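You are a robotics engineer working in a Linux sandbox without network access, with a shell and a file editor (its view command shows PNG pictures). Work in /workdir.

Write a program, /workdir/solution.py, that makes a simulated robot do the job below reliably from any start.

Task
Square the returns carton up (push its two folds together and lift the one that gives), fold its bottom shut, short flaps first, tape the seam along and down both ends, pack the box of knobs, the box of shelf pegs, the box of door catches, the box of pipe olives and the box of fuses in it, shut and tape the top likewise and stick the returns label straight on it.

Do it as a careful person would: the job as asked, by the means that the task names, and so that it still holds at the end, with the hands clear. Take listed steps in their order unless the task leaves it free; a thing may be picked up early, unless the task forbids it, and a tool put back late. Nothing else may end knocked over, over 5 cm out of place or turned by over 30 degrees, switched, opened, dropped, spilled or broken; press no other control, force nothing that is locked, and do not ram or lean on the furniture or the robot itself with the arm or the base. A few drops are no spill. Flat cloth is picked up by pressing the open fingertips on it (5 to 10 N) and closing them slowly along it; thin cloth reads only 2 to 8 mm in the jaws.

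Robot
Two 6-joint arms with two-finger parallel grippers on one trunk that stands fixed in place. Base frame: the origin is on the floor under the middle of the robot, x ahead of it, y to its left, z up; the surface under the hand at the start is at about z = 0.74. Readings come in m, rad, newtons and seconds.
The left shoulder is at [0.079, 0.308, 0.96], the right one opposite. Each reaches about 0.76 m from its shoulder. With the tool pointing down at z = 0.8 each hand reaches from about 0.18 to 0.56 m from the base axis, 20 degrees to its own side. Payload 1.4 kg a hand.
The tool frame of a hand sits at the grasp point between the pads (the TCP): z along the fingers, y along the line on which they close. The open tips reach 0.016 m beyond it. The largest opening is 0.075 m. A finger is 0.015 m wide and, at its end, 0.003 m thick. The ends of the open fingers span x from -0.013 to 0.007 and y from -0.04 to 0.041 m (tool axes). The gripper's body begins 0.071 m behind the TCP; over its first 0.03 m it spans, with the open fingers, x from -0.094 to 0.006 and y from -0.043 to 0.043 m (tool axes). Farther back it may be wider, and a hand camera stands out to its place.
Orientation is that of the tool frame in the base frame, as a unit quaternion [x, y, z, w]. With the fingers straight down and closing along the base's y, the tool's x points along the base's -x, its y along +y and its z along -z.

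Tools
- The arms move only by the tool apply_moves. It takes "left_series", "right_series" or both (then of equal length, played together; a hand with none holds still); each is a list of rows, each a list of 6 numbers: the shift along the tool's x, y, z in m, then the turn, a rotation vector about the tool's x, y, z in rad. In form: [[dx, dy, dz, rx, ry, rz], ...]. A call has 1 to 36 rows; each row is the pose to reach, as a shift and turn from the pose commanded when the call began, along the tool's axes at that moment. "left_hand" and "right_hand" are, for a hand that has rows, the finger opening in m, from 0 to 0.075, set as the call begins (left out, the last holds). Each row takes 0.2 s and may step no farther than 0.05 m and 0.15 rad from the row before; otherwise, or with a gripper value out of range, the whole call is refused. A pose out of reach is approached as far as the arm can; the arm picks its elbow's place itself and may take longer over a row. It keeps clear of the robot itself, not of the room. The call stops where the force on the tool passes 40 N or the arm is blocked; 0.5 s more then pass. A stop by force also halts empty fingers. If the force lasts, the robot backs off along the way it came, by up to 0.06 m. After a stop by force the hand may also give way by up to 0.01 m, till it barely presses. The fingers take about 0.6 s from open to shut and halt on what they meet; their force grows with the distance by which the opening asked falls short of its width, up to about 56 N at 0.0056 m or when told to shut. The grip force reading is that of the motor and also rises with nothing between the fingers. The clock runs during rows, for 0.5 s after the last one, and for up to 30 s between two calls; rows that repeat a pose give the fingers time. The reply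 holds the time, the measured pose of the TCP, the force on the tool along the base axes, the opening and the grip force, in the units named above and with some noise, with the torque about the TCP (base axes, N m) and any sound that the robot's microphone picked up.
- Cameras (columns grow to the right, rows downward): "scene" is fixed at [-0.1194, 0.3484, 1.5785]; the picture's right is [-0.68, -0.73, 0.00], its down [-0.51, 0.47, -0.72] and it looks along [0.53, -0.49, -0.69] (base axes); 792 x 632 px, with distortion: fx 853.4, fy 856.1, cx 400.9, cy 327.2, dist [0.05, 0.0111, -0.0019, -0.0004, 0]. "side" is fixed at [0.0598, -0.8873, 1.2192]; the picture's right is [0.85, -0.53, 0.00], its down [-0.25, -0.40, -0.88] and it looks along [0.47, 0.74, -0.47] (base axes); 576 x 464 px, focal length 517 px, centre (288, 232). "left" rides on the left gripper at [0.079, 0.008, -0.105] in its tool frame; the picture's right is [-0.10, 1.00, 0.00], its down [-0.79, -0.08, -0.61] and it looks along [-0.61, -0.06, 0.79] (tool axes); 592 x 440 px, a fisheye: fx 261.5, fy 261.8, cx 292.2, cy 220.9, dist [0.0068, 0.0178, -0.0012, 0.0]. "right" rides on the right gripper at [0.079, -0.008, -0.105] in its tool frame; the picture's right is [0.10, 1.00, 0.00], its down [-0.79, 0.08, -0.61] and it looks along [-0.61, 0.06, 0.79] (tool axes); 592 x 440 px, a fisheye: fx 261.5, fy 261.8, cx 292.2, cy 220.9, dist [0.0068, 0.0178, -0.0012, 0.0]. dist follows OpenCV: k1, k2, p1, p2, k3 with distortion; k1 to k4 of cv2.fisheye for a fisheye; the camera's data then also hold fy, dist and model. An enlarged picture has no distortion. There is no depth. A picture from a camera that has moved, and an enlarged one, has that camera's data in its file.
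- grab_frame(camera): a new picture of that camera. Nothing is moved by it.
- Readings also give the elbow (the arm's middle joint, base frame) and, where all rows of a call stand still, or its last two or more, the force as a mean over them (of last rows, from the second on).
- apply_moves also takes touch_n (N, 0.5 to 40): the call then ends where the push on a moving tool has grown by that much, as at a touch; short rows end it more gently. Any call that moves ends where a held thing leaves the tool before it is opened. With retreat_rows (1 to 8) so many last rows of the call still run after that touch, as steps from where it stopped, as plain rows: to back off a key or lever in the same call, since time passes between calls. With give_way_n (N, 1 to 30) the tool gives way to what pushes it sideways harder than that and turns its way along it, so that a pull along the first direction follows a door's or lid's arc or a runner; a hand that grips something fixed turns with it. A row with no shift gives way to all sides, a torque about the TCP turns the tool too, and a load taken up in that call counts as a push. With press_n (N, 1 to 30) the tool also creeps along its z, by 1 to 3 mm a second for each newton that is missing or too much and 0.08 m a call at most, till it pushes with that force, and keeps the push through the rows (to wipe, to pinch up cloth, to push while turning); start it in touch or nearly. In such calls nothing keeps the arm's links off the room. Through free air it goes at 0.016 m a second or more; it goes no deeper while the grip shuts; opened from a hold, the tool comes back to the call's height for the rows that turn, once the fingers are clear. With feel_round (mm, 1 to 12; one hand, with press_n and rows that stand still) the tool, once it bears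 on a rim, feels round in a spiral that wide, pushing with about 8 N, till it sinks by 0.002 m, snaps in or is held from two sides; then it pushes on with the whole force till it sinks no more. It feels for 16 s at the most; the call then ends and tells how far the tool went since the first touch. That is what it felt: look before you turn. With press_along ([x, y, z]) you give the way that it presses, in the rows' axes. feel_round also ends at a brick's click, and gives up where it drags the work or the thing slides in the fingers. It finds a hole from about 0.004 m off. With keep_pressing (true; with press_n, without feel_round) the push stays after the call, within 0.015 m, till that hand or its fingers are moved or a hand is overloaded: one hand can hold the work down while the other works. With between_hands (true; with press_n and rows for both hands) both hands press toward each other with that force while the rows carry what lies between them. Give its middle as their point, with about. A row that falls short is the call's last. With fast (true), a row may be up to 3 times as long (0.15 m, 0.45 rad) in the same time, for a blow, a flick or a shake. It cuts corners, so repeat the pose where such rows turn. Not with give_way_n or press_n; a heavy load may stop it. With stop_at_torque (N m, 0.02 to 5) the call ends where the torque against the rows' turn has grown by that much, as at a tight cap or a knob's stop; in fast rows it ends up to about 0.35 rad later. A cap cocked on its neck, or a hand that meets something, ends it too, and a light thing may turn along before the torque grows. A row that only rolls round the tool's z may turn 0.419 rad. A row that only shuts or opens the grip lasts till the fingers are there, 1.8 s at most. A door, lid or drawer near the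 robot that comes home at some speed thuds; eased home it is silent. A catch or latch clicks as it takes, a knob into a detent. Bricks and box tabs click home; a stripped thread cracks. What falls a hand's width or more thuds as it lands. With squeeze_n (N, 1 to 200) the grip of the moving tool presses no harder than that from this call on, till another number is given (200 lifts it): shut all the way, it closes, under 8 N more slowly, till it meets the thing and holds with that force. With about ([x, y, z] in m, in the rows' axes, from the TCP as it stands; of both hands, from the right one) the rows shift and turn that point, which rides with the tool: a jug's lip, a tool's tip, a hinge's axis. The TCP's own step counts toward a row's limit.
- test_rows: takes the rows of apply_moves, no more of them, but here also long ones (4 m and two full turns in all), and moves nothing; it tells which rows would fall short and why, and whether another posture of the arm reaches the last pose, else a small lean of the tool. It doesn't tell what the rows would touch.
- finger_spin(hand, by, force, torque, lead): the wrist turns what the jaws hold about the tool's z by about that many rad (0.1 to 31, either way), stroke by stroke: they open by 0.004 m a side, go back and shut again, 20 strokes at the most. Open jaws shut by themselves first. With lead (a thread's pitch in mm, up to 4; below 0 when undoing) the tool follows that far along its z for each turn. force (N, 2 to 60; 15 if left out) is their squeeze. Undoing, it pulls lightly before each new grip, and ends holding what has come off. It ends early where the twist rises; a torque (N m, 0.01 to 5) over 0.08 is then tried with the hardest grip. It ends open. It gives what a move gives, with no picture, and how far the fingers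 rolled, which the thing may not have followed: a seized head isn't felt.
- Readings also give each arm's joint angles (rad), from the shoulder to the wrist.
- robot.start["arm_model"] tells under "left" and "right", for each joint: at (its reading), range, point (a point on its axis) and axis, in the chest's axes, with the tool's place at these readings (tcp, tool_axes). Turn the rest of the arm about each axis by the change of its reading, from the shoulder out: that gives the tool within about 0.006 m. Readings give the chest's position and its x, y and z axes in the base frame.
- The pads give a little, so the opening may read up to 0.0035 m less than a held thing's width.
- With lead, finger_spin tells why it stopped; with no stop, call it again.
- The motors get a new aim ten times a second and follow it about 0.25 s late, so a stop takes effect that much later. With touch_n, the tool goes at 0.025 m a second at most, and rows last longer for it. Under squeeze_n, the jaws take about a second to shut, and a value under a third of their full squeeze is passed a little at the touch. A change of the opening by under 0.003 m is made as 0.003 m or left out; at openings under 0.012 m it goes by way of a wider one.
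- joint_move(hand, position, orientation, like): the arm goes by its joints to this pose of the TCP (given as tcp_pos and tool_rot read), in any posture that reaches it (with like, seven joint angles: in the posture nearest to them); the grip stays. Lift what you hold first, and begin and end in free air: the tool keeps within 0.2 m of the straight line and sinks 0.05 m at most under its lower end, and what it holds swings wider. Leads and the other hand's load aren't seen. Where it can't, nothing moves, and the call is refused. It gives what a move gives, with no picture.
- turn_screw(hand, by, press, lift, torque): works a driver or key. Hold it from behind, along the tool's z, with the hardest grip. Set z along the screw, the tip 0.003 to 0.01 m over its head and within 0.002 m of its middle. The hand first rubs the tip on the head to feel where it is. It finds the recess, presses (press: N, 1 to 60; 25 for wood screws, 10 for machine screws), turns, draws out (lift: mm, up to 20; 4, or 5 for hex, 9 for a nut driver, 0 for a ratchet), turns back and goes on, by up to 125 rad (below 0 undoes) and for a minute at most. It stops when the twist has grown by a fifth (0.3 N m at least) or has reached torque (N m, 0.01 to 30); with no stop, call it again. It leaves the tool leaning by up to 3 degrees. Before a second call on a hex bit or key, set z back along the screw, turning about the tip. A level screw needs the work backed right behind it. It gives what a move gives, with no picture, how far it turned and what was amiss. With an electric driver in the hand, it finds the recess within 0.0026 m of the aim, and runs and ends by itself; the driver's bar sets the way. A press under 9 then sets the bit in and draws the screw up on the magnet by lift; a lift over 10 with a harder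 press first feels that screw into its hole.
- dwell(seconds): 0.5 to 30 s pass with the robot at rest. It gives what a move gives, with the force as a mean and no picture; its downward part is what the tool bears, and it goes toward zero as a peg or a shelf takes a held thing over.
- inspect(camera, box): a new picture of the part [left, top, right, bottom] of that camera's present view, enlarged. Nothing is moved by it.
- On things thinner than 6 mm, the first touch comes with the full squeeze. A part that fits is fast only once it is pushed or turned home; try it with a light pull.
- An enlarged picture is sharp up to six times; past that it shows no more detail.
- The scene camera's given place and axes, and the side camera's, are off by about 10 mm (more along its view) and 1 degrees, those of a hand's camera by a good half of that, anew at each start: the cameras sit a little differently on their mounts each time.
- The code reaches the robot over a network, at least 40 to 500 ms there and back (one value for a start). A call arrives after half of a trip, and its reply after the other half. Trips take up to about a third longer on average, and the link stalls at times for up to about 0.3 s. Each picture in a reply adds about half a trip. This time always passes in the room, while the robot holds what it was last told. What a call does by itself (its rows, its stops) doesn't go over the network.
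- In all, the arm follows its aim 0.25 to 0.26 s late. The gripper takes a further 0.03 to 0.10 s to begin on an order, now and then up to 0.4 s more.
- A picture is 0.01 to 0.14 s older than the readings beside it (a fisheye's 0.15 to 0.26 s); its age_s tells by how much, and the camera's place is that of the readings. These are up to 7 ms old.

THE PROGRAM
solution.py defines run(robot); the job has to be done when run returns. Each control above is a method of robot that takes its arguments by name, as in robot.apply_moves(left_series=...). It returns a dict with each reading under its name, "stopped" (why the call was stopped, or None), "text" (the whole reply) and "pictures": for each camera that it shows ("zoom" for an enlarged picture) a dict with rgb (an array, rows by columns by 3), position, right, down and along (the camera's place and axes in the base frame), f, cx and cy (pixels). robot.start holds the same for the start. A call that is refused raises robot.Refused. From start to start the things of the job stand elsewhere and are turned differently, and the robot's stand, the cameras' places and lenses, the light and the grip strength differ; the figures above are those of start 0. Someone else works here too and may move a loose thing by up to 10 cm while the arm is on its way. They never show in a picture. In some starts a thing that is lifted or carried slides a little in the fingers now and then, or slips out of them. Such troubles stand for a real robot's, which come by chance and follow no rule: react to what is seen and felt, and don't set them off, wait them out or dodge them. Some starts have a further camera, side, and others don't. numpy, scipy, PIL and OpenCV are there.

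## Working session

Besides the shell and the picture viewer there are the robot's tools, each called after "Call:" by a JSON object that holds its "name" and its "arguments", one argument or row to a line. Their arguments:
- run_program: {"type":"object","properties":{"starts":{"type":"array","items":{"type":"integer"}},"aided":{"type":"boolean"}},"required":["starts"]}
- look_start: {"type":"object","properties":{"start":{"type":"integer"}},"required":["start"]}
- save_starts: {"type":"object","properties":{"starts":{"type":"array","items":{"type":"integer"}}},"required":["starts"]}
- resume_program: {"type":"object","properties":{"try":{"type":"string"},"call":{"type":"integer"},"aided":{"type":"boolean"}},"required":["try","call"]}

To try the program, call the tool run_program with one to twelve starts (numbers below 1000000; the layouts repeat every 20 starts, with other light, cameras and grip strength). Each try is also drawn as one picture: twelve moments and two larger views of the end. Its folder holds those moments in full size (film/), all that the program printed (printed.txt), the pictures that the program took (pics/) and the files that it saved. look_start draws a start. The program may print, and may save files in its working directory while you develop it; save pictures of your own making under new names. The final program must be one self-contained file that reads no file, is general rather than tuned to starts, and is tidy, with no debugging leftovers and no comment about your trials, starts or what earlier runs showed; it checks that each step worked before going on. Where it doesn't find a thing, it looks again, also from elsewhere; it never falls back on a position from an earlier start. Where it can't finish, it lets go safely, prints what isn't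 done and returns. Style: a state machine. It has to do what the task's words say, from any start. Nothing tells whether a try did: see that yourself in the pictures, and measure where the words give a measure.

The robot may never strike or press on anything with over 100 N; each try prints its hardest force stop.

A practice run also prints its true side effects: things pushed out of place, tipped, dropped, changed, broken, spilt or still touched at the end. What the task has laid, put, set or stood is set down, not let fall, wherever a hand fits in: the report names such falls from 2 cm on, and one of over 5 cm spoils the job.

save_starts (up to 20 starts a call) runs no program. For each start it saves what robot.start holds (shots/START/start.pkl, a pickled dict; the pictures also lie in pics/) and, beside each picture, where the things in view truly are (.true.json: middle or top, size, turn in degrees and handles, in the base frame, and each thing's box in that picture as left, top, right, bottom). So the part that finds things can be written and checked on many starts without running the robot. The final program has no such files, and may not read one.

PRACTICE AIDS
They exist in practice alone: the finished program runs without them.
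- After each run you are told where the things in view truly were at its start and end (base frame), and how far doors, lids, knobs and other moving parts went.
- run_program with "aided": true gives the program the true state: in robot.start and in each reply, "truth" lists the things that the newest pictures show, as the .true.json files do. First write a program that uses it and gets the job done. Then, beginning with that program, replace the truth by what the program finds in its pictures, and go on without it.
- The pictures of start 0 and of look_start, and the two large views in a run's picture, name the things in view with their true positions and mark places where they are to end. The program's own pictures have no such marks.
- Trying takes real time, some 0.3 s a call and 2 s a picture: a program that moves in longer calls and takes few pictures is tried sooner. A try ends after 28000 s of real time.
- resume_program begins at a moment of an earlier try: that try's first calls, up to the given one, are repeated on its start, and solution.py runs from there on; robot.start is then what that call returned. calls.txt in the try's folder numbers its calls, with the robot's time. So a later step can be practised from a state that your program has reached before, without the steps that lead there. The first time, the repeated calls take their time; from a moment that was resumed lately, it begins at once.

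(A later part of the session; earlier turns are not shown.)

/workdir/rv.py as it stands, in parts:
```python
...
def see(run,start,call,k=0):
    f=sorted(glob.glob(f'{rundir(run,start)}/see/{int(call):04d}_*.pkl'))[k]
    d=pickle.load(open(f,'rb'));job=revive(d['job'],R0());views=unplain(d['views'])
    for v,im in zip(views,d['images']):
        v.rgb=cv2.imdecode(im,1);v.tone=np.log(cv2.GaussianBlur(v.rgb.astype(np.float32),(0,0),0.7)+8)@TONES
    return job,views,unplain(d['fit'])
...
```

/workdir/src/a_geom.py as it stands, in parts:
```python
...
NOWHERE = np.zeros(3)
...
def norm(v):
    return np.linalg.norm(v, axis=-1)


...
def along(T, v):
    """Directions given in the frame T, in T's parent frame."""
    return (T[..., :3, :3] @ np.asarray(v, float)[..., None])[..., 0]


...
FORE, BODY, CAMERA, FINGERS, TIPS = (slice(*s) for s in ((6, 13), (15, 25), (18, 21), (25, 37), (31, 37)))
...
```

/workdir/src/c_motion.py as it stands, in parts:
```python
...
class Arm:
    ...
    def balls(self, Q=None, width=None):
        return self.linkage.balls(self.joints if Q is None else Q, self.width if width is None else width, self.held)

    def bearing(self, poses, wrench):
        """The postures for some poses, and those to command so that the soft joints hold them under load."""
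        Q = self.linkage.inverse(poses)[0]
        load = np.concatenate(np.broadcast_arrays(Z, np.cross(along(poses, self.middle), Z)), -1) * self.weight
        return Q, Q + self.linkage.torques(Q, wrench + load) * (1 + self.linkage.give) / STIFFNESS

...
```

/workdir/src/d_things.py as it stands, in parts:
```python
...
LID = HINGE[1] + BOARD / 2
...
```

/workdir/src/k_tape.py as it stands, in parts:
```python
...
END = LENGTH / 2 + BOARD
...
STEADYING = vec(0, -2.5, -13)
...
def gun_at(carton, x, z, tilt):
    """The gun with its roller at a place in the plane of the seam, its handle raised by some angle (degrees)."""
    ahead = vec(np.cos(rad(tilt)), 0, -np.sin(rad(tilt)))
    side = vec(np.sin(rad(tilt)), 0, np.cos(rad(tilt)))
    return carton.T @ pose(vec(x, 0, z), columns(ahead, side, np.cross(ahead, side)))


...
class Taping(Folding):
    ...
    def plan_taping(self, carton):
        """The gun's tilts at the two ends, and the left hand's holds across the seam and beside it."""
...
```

```bash
cd /workdir && cat tv.sh; awk '/=== BOTTOM_TAPE/{c++} c>=1' runs/058_start13/trace.txt | grep -n -E "taping|roller|tape |taped|TROUBLE|===|watch" | cut -c1-190 | head -90
```

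```text
#!/bin/bash
# tv.sh RUN START PATTERN [before] [after] [nth] : trace lines round a pattern
f=$(ls -d /workdir/runs/${1}*_start$2)/trace.txt
n=$(grep -n -- "$3" $f | sed -n "${6:-1}p" | cut -d: -f1); sed -n "$((n-${4:-10}>0?n-${4:-10}:1)),$((n+${5:-5}))p" $f | grep -v "plan get" | sed 's/^ *//' | cut -c1-${W:-190}
1:=== BOTTOM_TAPE call 237 t=318.6 real 808
2:  see watch [241] sc+si+le+ri share 0.89 n 748 0.93/0.99/0.74/0.92 p [ 0.388 -0.145  0.877] wall [ 0.315 -0.193  0.878] yaw -55.7 up 1.00 corner 89 flaps [96, 51, 101, 52] TRUE [0.324, -0.
6:  see confirm tape gun [245] sc+si+ri share 0.83 n 258 0.90/0.90/0.60 p [ 0.524 -0.61   0.767] yaw -8.8 TRUE [0.531, -0.603, 0.769] -9.0 0
18:  see confirm tape gun [259] sc+si+ri share 0.78 n 239 0.94/0.75/0.58 p [ 0.494 -0.607  0.767] yaw 21.5 TRUE [0.498, -0.602, 0.769] 21.0 0
21:  see confirm tape gun [264] sc+si+ri share 0.83 n 240 0.95/0.60/0.84 p [ 0.492 -0.605  0.767] yaw 21.5 TRUE [0.498, -0.602, 0.769] 21.0 0
30:  taping [105] [30] 0.012 0.021 [-0.077  0.     0.067] [ 0.42 -0.   -0.91] 0.011 [-0.028  0.076  0.059] [ 0.53 -0.73 -0.43]
31:  plan tape the carton where it stands: 0.0155 (1 of 1)
35:  see watch [278] sc+si+le share 0.92 n 452 0.85/0.95/0.92 p [ 0.388 -0.144  0.877] wall [ 0.315 -0.192  0.877] yaw -55.8 up 1.00 corner 89 flaps [97, 50, 101, 50] TRUE [0.324, -0.192, 0.
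42:  roller in hand off by [ 0.3  1.5 -5.6]
43:  see watch [290] sc+si+le share 0.91 n 497 0.82/0.93/0.90 p [ 0.386 -0.145  0.877] wall [ 0.314 -0.192  0.878] yaw -55.3 up 1.00 corner 88 flaps [90, 90, 90, 90] TRUE [0.322, -0.192, 0.8
48:    roller [131.  -0.   2.] []
51:    roller [133.  -0.  40.] ['rip', 'rip']
52:    roller [133.  -0.  40.] ['rip', 'rip']
57:    roller [110.   0.  60.] ['rip', 'rip']
60:    roller [97.  1. 62.] ['rip', 'rip', 'rip']
62:    roller [66.  0. 63.] ['rip', 'rip', 'rip', 'rip']
65:  see watch [308] sc+si+le share 0.95 n 547 0.98/0.94/0.92 p [ 0.386 -0.145  0.877] wall [ 0.314 -0.193  0.878] yaw -55.1 up 1.00 corner 88 flaps [90, 90, 90, 91] TRUE [0.322, -0.192, 0.8
68:    roller [19.  2. 64.] ['rip', 'rip', 'rip', 'rip', 'rip']
70:    roller [-21.   2.  64.] ['rip', 'rip', 'rip', 'rip', 'rip', 'rip']
72:    roller [-54.   2.  66.] ['rip', 'rip', 'rip', 'rip', 'rip', 'rip', 'rip']
74:    roller [-83.  -1.  67.] ['rip', 'rip', 'rip', 'rip', 'rip', 'rip', 'rip', 'rip']
76:    roller [-98.  -1.  68.] ['rip', 'rip', 'rip', 'rip', 'rip', 'rip', 'rip', 'rip']
78:    roller [-111.   -0.   69.] ['rip', 'rip', 'rip', 'rip', 'rip', 'rip', 'rip', 'rip', 'rip']
79:    roller [-111.   -0.   69.] ['rip', 'rip', 'rip', 'rip', 'rip', 'rip', 'rip', 'rip', 'rip']
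81:  see watch [319] sc+si+le share 0.83 n 495 0.82/0.86/0.81 p [ 0.386 -0.145  0.878] wall [ 0.313 -0.193  0.878] yaw -55.5 up 1.00 corner 89 flaps [90, 89, 90, 90] TRUE [0.322, -0.193, 0.8
85:    roller [-137.    3.   35.] ['rip', 'rip', 'rip', 'rip', 'rip', 'rip', 'rip', 'rip', 'rip']
88:    roller [-139.   -2.   -6.] ['rip', 'rip', 'rip', 'rip', 'rip', 'rip', 'rip', 'rip', 'rip', 'rip']
89:    roller [-139.   -2.   -6.] []
91:    roller [-122.   -7.    2.] []
104:  see confirm tape gun [339] sc+si+ri share 0.81 n 221 0.93/0.59/0.73 p [ 0.52  -0.611  0.767] yaw 30.8 TRUE [0.525, -0.607, 0.769] 30.0 0
105:  see watch [342] sc+si+le share 0.76 n 447 0.77/0.86/0.68 p [ 0.388 -0.15   0.878] wall [ 0.316 -0.2    0.878] yaw -53.6 up 1.00 corner 88 flaps [90, 90, 89, 89] TRUE [0.325, -0.199, 0.
107:  tape 222111111111111122222333333344444545555455555555555555555555
109:  tape 3333333333
111:  tape 6666520000
112:  taped [0.83 1.   0.6 ]
113:=== TURN call 348 t=466.5 real 1184
117:  see watch [353] sc+si+le+ri share 0.81 n 564 0.66/0.86/0.91/0.84 p [ 0.387 -0.149  0.878] wall [ 0.458 -0.099  0.877] yaw -53.6 up -1.00 corner 91 flaps [-1, 1, 1, 6] TRUE [0.325, -0.1
128:  see watch [367] sc+si+le+ri share 0.46 n 650 0.28/0.71/0.33/0.54 p [ 0.452 -0.165  0.793] wall [ 0.384 -0.219  0.793] yaw -52.3 up 1.00 corner 90 flaps [1, -1, -6, -4] TRUE [0.493, -0.
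130:!!! TROUBLE TURN the carton isn't upright
134:  see watch [376] sc+si+le+ri share 0.90 n 575 0.94/0.91/0.79/0.97 p [ 0.485 -0.133  0.828] wall [ 0.486 -0.134  0.742] yaw -51.4 up -0.00 corner 91 flaps [0, 0, 0, 0] TRUE [0.493, -0.13
135:=== TURN call 376 t=504.5 real 1293
139:  see watch [381] sc+si+le+ri share 0.93 n 506 0.99/0.91/0.85/0.99 p [ 0.486 -0.134  0.828] wall [ 0.487 -0.135  0.741] yaw -51.4 up -0.00 corner 91 flaps [-1, 1, -1, 0] TRUE [0.493, -0.
149:  see watch [394] sc+si+le+ri share 0.92 n 616 0.93/0.96/0.85/0.94 p [ 0.442 -0.155  0.791] wall [ 0.368 -0.202  0.791] yaw -58.8 up 1.00 corner 91 flaps [-1, 2, 0, 0] TRUE [0.524, -0.11
150:=== PACK call 394 t=534.7 real 1377
181:  see watch [431] sc+si+le+ri share 0.91 n 675 0.91/0.96/0.84/0.91 p [ 0.442 -0.155  0.791] wall [ 0.369 -0.202  0.791] yaw -58.9 up 1.00 corner 91 flaps [-1, 1, 0, 0] TRUE [0.524, -0.11
189:=== PACK call 437 t=599.7 real 1512
201:  see watch [453] sc+si+le+ri share 0.89 n 666 0.84/0.97/0.92/0.84 p [ 0.443 -0.154  0.791] wall [ 0.369 -0.201  0.791] yaw -59.1 up 1.00 corner 91 flaps [-1, 1, 0, 1] TRUE [0.525, -0.10
209:=== PACK call 459 t=635.3 real 1598
235:  see watch [490] sc+si+ri share 0.87 n 584 0.91/0.97/0.77 p [ 0.443 -0.154  0.791] wall [ 0.369 -0.2    0.791] yaw -59.2 up 1.00 corner 91 flaps [-1, 0, 0, 0] TRUE [0.525, -0.109, 0.792
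245:=== PACK call 498 t=691.0 real 1742
259:  see watch [515] sc+si+ri share 0.81 n 585 0.85/0.96/0.66 p [ 0.442 -0.157  0.791] wall [ 0.367 -0.202  0.791] yaw -60.3 up 1.00 corner 91 flaps [-1, 0, -1, 0] TRUE [0.525, -0.113, 0.79
269:=== PACK call 523 t=725.5 real 1842
282:  see watch [539] sc+si+ri share 0.89 n 579 0.90/0.97/0.81 p [ 0.441 -0.156  0.791] wall [ 0.367 -0.201  0.791] yaw -60.2 up 1.00 corner 91 flaps [-1, 0, 0, 0] TRUE [0.525, -0.113, 0.792
290:=== PACK call 545 t=758.1 real 1930
291:=== TOP_SHORT call 545 t=758.1 real 1930
295:  see watch [549] sc+si+ri share 0.91 n 591 0.92/0.96/0.87 p [ 0.439 -0.156  0.791] wall [ 0.366 -0.202  0.791] yaw -59.6 up 1.00 corner 91 flaps [-1, 0, -1, 0] TRUE [0.522, -0.112, 0.79
301:  see watch [557] sc+si+ri share 0.88 n 584 0.90/0.95/0.80 p [ 0.439 -0.156  0.791] wall [ 0.365 -0.202  0.791] yaw -59.5 up 1.00 corner 92 flaps [19, 0, -1, 0] TRUE [0.522, -0.112, 0.79
305:  see watch [561] sc+si+ri share 0.89 n 555 0.91/0.96/0.82 p [ 0.439 -0.156  0.791] wall [ 0.365 -0.202  0.791] yaw -59.4 up 1.00 corner 91 flaps [20, 0, 0, -1] TRUE [0.522, -0.112, 0.79
311:  see watch [569] sc+si+ri share 0.84 n 540 0.92/0.96/0.70 p [ 0.439 -0.157  0.792] wall [ 0.366 -0.203  0.791] yaw -59.6 up 1.00 corner 92 flaps [20, 0, 20, 0] TRUE [0.522, -0.112, 0.79
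314:  see watch [574] sc+si+le+ri share 0.93 n 578 0.98/0.95/0.86/0.95 p [ 0.439 -0.157  0.792] wall [ 0.365 -0.203  0.792] yaw -59.5 up 1.00 corner 92 flaps [20, 0, 20, 0] TRUE [0.522, -0.1
336:  see watch [590] sc+si+le+ri share 0.90 n 643 0.92/0.98/0.80/0.91 p [ 0.439 -0.157  0.792] wall [ 0.366 -0.203  0.792] yaw -59.6 up 1.00 corner 92 flaps [85, 0, 85, -1] TRUE [0.522, -0.
337:=== TOP_LONG call 590 t=808.4 real 2073
341:  see watch [595] sc+si+le+ri share 0.91 n 707 0.87/0.97/0.92/0.87 p [ 0.439 -0.157  0.792] wall [ 0.366 -0.203  0.792] yaw -59.6 up 1.00 corner 92 flaps [86, 1, 86, -1] TRUE [0.522, -0.
347:  see watch [604] sc+si+le+ri share 0.90 n 762 0.83/0.97/0.89/0.89 p [ 0.439 -0.156  0.792] wall [ 0.365 -0.202  0.792] yaw -59.7 up 1.00 corner 91 flaps [86, 28, 87, -1] TRUE [0.522, -0
351:  see watch [609] sc+si+le+ri share 0.90 n 747 0.87/0.96/0.85/0.90 p [ 0.439 -0.156  0.792] wall [ 0.365 -0.202  0.793] yaw -59.6 up 1.00 corner 91 flaps [86, 28, 87, -1] TRUE [0.522, -0
357:  see watch [618] sc+si+le+ri share 0.94 n 750 0.94/0.97/0.94/0.90 p [ 0.439 -0.156  0.792] wall [ 0.366 -0.201  0.792] yaw -59.2 up 1.00 corner 91 flaps [87, 28, 87, 27] TRUE [0.522, -0
360:  see watch [623] sc+si+le+ri share 0.94 n 628 0.94/0.97/0.94/0.89 p [ 0.439 -0.156  0.792] wall [ 0.365 -0.202  0.792] yaw -59.2 up 1.00 corner 91 flaps [86, 28, 87, 27] TRUE [0.522, -0
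378:  see watch [637] sc+si+le+ri share 0.92 n 650 0.94/0.91/0.93/0.92 p [ 0.439 -0.156  0.792] wall [ 0.365 -0.202  0.793] yaw -59.3 up 1.00 corner 91 flaps [86, 50, 88, 51] TRUE [0.522, -0
379:=== TOP_TAPE call 637 t=865.6 real 2226
380:  see watch [641] sc+si+le+ri share 0.94 n 654 0.95/0.91/0.93/0.95 p [ 0.439 -0.157  0.792] wall [ 0.365 -0.202  0.793] yaw -59.3 up 1.00 corner 91 flaps [86, 50, 88, 51] TRUE [0.522, -0
382:  see confirm tape gun [645] sc+si+ri share 0.80 n 209 0.92/0.58/0.80 p [ 0.52  -0.612  0.767] yaw 31.0 TRUE [0.525, -0.607, 0.769] 30.0 0
388:  taping [105] [35] 0.015 0.033 [-0.077  0.     0.067] [ 0.42 -0.   -0.91] 0.016 [-0.094  0.069  0.059] [ 0.85 -0.32 -0.42]
389:  plan tape the carton where it stands: 0.0186 (1 of 1)
393:  see watch [656] sc+si+le share 0.91 n 414 0.86/0.89/0.93 p [ 0.439 -0.156  0.791] wall [ 0.365 -0.202  0.792] yaw -59.3 up 1.00 corner 91 flaps [88, 51, 88, 50] TRUE [0.522, -0.111, 0.
400:  roller in hand off by [ 1.6  1.1 -3.9]
401:  see watch [668] sc+si+le share 0.92 n 411 0.90/0.97/0.89 p [ 0.439 -0.156  0.792] wall [ 0.366 -0.202  0.793] yaw -59.2 up 1.00 corner 91 flaps [90, 90, 90, 90] TRUE [0.522, -0.111, 0.
405:    roller [131.   1.   1.] ['snap']
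408:    roller [137.   2.  35.] ['rip', 'rip']
409:    roller [137.   2.  35.] ['rip', 'rip']
413:    roller [111.   2.  62.] ['rip', 'rip']
416:    roller [97.  1. 64.] ['rip', 'rip', 'rip']
418:    roller [65. -1. 64.] ['rip', 'rip', 'rip', 'rip']
421:  see watch [684] sc+si+le share 0.94 n 438 0.95/0.95/0.92 p [ 0.439 -0.156  0.793] wall [ 0.365 -0.202  0.793] yaw -59.1 up 1.00 corner 91 flaps [90, 90, 90, 91] TRUE [0.522, -0.111, 0.
424:    roller [19.  1. 65.] ['rip', 'rip', 'rip', 'rip', 'rip']
426:    roller [-20.   1.  64.] ['rip', 'rip', 'rip', 'rip', 'rip', 'rip']
428:    roller [-55.   1.  65.] ['rip', 'rip', 'rip', 'rip', 'rip', 'rip', 'rip']
430:    roller [-87.   2.  65.] ['rip', 'rip', 'rip', 'rip', 'rip', 'rip', 'rip', 'rip']
432:    roller [-101.    2.   65.] ['rip', 'rip', 'rip', 'rip', 'rip', 'rip', 'rip', 'rip']
434:    roller [-112.   -0.   66.] ['rip', 'rip', 'rip', 'rip', 'rip', 'rip', 'rip', 'rip', 'rip']
435:    roller [-112.   -0.   66.] ['rip', 'rip', 'rip', 'rip', 'rip', 'rip', 'rip', 'rip', 'rip']
```

```bash
cd /workdir && W=260 ./tv.sh 058 13 "see watch \[319\]" 3 22; echo ......; W=330 ./tv.sh 058 13 "TROUBLE TOP_TAPE" 9 4; echo; grep -n "taping" runs/058_start27/trace.txt
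```

```text
roller [-111.   -0.   69.] ['rip', 'rip', 'rip', 'rip', 'rip', 'rip', 'rip', 'rip', 'rip']
roller [-111.   -0.   69.] ['rip', 'rip', 'rip', 'rip', 'rip', 'rip', 'rip', 'rip', 'rip']
[316] t=417.8 r p=[251,45,1089] e=[0,-2,3] a=1 F=[-1,3,-2] w=22/53
see watch [319] sc+si+le share 0.83 n 495 0.82/0.86/0.81 p [ 0.386 -0.145  0.878] wall [ 0.313 -0.193  0.878] yaw -55.5 up 1.00 corner 89 flaps [90, 89, 90, 90] TRUE [0.322, -0.193, 0.876] yaw -55.0 tilt 90 bbf=90 bw=92 lbf=90 fbf=90 rbf=96 lw=88
[320] t=421.1 r p=[219,96,1045] e=[1,0,3] a=1 F=[0,1,-3] w=22/53
[321] t=422.1 r p=[218,96,1041] e=[0,0,-1] a=1 F=[-1,-1,-3] w=22/53
[322] t=423.1 r p=[226,87,1041] e=[-1,4,-1] a=2 F=[-2,4,-3] w=22/53
roller [-137.    3.   35.] ['rip', 'rip', 'rip', 'rip', 'rip', 'rip', 'rip', 'rip', 'rip']
[323] t=424.5 r p=[220,94,1036] e=[-3,5,-6] a=3 F=[-3,4,-4] w=22/53 | heard: rip
[324] t=426.6 r p=[220,89,996] e=[-2,0,-6] a=1 F=[-4,4,-2] w=22/53
roller [-139.   -2.   -6.] ['rip', 'rip', 'rip', 'rip', 'rip', 'rip', 'rip', 'rip', 'rip', 'rip']
roller [-139.   -2.   -6.] []
[325] t=428.2 r p=[244,51,1030] e=[1,-9,-6] a=4 F=[-1,3,-5] w=22/53
roller [-122.   -7.    2.] []
[326] t=430.1 r p=[266,27,1060] e=[-5,8,6] a=3 F=[-5,7,-2] w=22/53 | heard: snap
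[327] t=433.1 r p=[241,67,1141] e=[0,3,-3] a=1 F=[1,-3,-6] w=22/54
[328] t=435.3 l p=[430,-81,998] e=[-1,1,-4] a=0 F=[2,0,-1] w=0
[329] t=439.1 l p=[373,63,1033] e=[0,-1,-2] a=0 F=[2,0,0] w=0
plan lay the gun down: 1.0124 (136 of 136)
[330] t=441.9 l p=[276,125,1056] e=[-2,1,-1] a=0 F=[1,1,2] w=0
[331] t=447.3 r p=[493,-559,1166] e=[0,0,0] a=0 F=[-1,2,-8] w=22/53
[332] t=450.1 r p=[472,-647,821] e=[-6,2,0] a=1 F=[-1,2,-3] w=22/52
[333] t=451.3 r p=[483,-643,780] e=[-3,1,1] a=1 F=[0,0,-3] w=22/54
[334] t=452.4 r p=[483,-642,768] e=[-3,2,-1] a=1 F=[-2,2,-4] w=22/53
[335] t=453.6 r p=[484,-643,768] e=[-1,1,-1] a=1 F=[-2,2,0] w=54
[336] t=455.2 r p=[473,-648,836] e=[-1,3,-4] a=1 F=[0,1,-2] w=54
......
roller [-55.   1.  65.] ['rip', 'rip', 'rip', 'rip', 'rip', 'rip', 'rip']
[689] t=931.7 r p=[345,3,1026] e=[2,1,4] a=1 F=[0,-3,3] w=22/53 | heard: rip
roller [-87.   2.  65.] ['rip', 'rip', 'rip', 'rip', 'rip', 'rip', 'rip', 'rip']
[690] t=933.0 r p=[333,19,1023] e=[2,1,5] a=2 F=[1,-2,3] w=22/53
roller [-101.    2.   65.] ['rip', 'rip', 'rip', 'rip', 'rip', 'rip', 'rip', 'rip']
[691] t=934.0 r p=[323,30,1021] e=[1,0,5] a=2 F=[1,-2,3] w=22/53 | heard: rip
roller [-112.   -0.   66.] ['rip', 'rip', 'rip', 'rip', 'rip', 'rip', 'rip', 'rip', 'rip']
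roller [-112.   -0.   66.] ['rip', 'rip', 'rip', 'rip', 'rip', 'rip', 'rip', 'rip', 'rip']
[692] t=935.0 r p=[323,31,1019] e=[-2,-3,3] a=2 F=[-1,-2,0] w=22/53 | right hand out of reach, approached as far as the arm can: row 2 (row 2: the arm would meet the other arm; short by 0.014 m and 0.035 rad)
!!! TROUBLE TOP_TAPE right hand out of reach, approached as far as the arm can
[694] t=936.7 l p=[446,-39,849] e=[-4,2,-8] a=1 F=[1,1,12] w=0 r p=[323,30,1020] e=[0,0,-1] a=0 F=[1,1,-2] w=22/53 | right hand out of reach, approached as far as the arm can: row 1 (row 1: the arm would meet the other arm; short by 0.007 m and 0.017 rad)
!!! in recovery ease_off right hand out of reach, approached as far as the arm can
[697] t=942.6 l p=[320,133,928] e=[0,0,-2] a=0 F=[1,0,0] w=0
[698] t=948.2 r p=[549,-578,1079] e=[0,0,0] a=0 F=[-5,4,-8] w=22/53 | heard: snap

255:  taping [105] [30] 0.017 0.024 [-0.077  0.     0.067] [ 0.42  0.   -0.91] 0.016 [-0.028  0.076  0.059] [ 0.52 -0.74 -0.42]
660:  taping [105] [35] 0.017 0.026 [-0.075  0.     0.067] [ 0.34 -0.   -0.94] 0.017 [-0.088  0.075  0.061] [ 0.47 -0.7  -0.53]
```

```bash
cd /workdir && sed -n 60,95p src/e_sight.py; sed -n 198,233p src/e_sight.py; grep -n "gun_home" src/*.py mock.py | cut -c1-150
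```

```text
    def inside(self, uv, margin=3):
        ok = (uv > margin).all(-1) & (uv < self.size - 1 - margin).all(-1)
        if self.fisheye:
            ok &= norm(uv - self.centre) < self.size[0] / 2 - 8 - margin
        return ok

    def read(self, uv):
        """The tones at some places."""
        flat = np.ascontiguousarray(uv.reshape(-1, 2), np.float32)
        rows = np.resize(flat, (len(flat) // 1000 + 1, 1000, 2))
        out = cv2.remap(self.tone, rows, None, cv2.INTER_LINEAR, borderMode=cv2.BORDER_REPLICATE)
        return out.reshape(-1, 3)[:len(flat)].reshape(*uv.shape[:-1], 3)

    def hidden(self, P, blocks=()):
        """Which points lie behind the robot or behind one of some blocks."""
        return behind(origin(self.T), P, self.screen[:, :3], self.screen[:, 3]) | screened(origin(self.T), P, blocks)

    def sample(self, P, blocks=()):
        """The tones at some points, and which of those are in sight."""
        uv = self.project(P)
        return self.read(uv), self.inside(uv) & ~self.hidden(P.reshape(-1, 3), blocks).reshape(P.shape[:-1])

    def ridges(self, reach):
        """For eight directions, how much more of an edge lies within some pixels of each place than is usual there."""
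        smooth = cv2.GaussianBlur(self.tone, (0, 0), 1.0)
        gx, gy = (cv2.Sobel(smooth, cv2.CV_32F, k, 1 - k) / 8 for k in (1, 0))
        xx, xy, yy = (cv2.GaussianBlur(dot(a, b), (0, 0), 1.5) for a, b in ((gx, gx), (gx, gy), (gy, gy)))
        out = []
        for angle in np.arange(8) * math.pi / 4:
            across = np.maximum(0, (xx - yy) * math.cos(angle) + 2 * xy * math.sin(angle) - 0.6 * (xx + yy))
            near = cv2.dilate(across / (0.4 * (xx + yy) + 1e-4), np.ones((2 * reach + 1,) * 2))
            out.append(near - cv2.blur(near, (8 * reach + 1,) * 2))
        return np.array(out)


    return mean + root @ z[k], (J.T * trust[k]) @ J


class Fit:
    """A thing fitted to its outlines in some views. The covariance is that of six nudges for each view's camera
    and then of the thing's own changes."""

    def __init__(self, views, thing, cov, others=(), starts=(40, 8, 1), first=None):
        cameras, n = [view.T for view in views], 6 * len(views)
        self.change = np.zeros(len(cov)) if first is None else np.concatenate([np.zeros(n), first])
        for count, share in zip(starts + (0,), (1, 0.4, 0.1, 0)[-len(starts) - 1:]):
            self.thing = thing.moved(self.change[n:])
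            for i, view in enumerate(views):
                view.T = nudged(cameras[i], self.change[6 * i:])
            outlines = [Outline(view, self.thing, others) for view in views]
            if not count:
                break
            parts = np.array([[T for T, _ in thing.moved(self.change[n:] + 1e-5 * e).blocks()]
                              for e in np.eye(len(cov) - n + 1, len(cov) - n)])
            rows = []
            for i, outline in enumerate(outlines):
                J = np.zeros((len(outline.uv), len(cov)))
                J[:, 6 * i:6 * i + 6], J[:, n:] = outline.slopes((parts[:-1] - parts[-1]) / 1e-5)
                rows.append((J, *outline.steps(3 * share * np.sqrt(dot(J @ cov, J))), outline.blur))
            step, self.information = consensus(*map(np.concatenate, zip(*rows)), -self.change, cov, count)
            self.change = self.change + step
        self.met = [outline.met() for outline in outlines]
        self.part = np.concatenate([outline.part for outline in outlines])
        self.count = len(self.part)
        self.share = float((np.concatenate(self.met) > 0.3).sum() / max(self.count, 1))
        self.evidence = evidence(np.concatenate(self.met))
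        self.cameras = [view.T for view in views]  # DEV
        for view, T in zip(views, cameras):
            view.T = T


src/h_survey.py:120:        self.gun_home = self.things[GUN].T
src/k_tape.py:72:        middle = self.gun_home @ pose(GUN_MIDDLE)
src/k_tape.py:97:            distance, angle = gap(self.things[GUN].T @ pose(GUN_MIDDLE), self.gun_home @ pose(GUN_MIDDLE))
mock.py:46:        s.enter(GUN,Gun().placed(g['gun']));s.gun_home=g['gun'];s.robot.t+=45;s.robot.pics+=18
```

```bash
cd /workdir && cat > tmp/q1.py <<'E'
from rv import *
job,views,fit=see('058',13,684)
c=job.carton;L,R=job.arms['left'],job.arms['right']
_,(first,last),across,beside=job.plan_taping(c)
T=c.T@beside
told=L.bearing(T[None],np.append(along(c.T,STEADYING),NOWHERE))[1][0]
PL,rL=L.linkage.balls(told,0)
grip=job.holding['right'][1]
for x,z,t in [(-0.112,0.066,45),(-END,0.074,35),(-END-0.024,0.066,35),(-END-0.022,LID-0.012,35),(-END-0.012,0,35),(-END-0.012,0,60)]:
    Q=R.bearing((gun_at(c,np.array([x]),z,np.array([t],float))@grip),np.zeros(6))[1][0]
    PR,rR=R.linkage.balls(Q,0.022)
    D=norm(PL[:,None]-PR[None])-rL[:,None]-rR[None]
    a=D[:BODY.start];b=D[:,:BODY.start]
    print(x,z,t,'leftlinks',a.min().round(3),np.unravel_index(a.argmin(),a.shape),'rightlinks',b.min().round(3),np.unravel_index(b.argmin(),b.shape),'all',D.min().round(3))
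print(rL.round(3))
E
./py tmp/q1.py
```

```text
  taping [105] [35] 0.016 0.032 [-0.077  0.     0.067] [ 0.42  0.   -0.91] 0.017 [-0.094  0.069  0.059] [ 0.85 -0.32 -0.42]
-0.112 0.066 45 leftlinks 0.01 (np.int64(6), np.int64(22)) rightlinks 0.041 (np.int64(6), np.int64(13)) all 0.01
-0.1236 0.074 35 leftlinks 0.0 (np.int64(6), np.int64(21)) rightlinks 0.038 (np.int64(6), np.int64(13)) all 0.0
-0.1476 0.066 35 leftlinks 0.003 (np.int64(6), np.int64(21)) rightlinks 0.036 (np.int64(4), np.int64(13)) all 0.003
-0.1456 0.0403 35 leftlinks 0.022 (np.int64(6), np.int64(21)) rightlinks 0.035 (np.int64(4), np.int64(13)) all 0.022
-0.1356 0 35 leftlinks 0.032 (np.int64(12), np.int64(36)) rightlinks 0.047 (np.int64(3), np.int64(13)) all 0.032
-0.1356 0 60 leftlinks 0.041 (np.int64(6), np.int64(22)) rightlinks 0.056 (np.int64(6), np.int64(13)) all 0.041
[0.042 0.042 0.042 0.042 0.042 0.047 0.05  0.05  0.036 0.036 0.036 0.036 0.048 0.038 0.04  0.036 0.034 0.036 0.022 0.011 0.011 0.02  0.02  0.02  0.02  0.018 0.018 0.014 0.014 0.016 0.016 0.012 0.012
 0.009 0.009 0.007 0.007]
```

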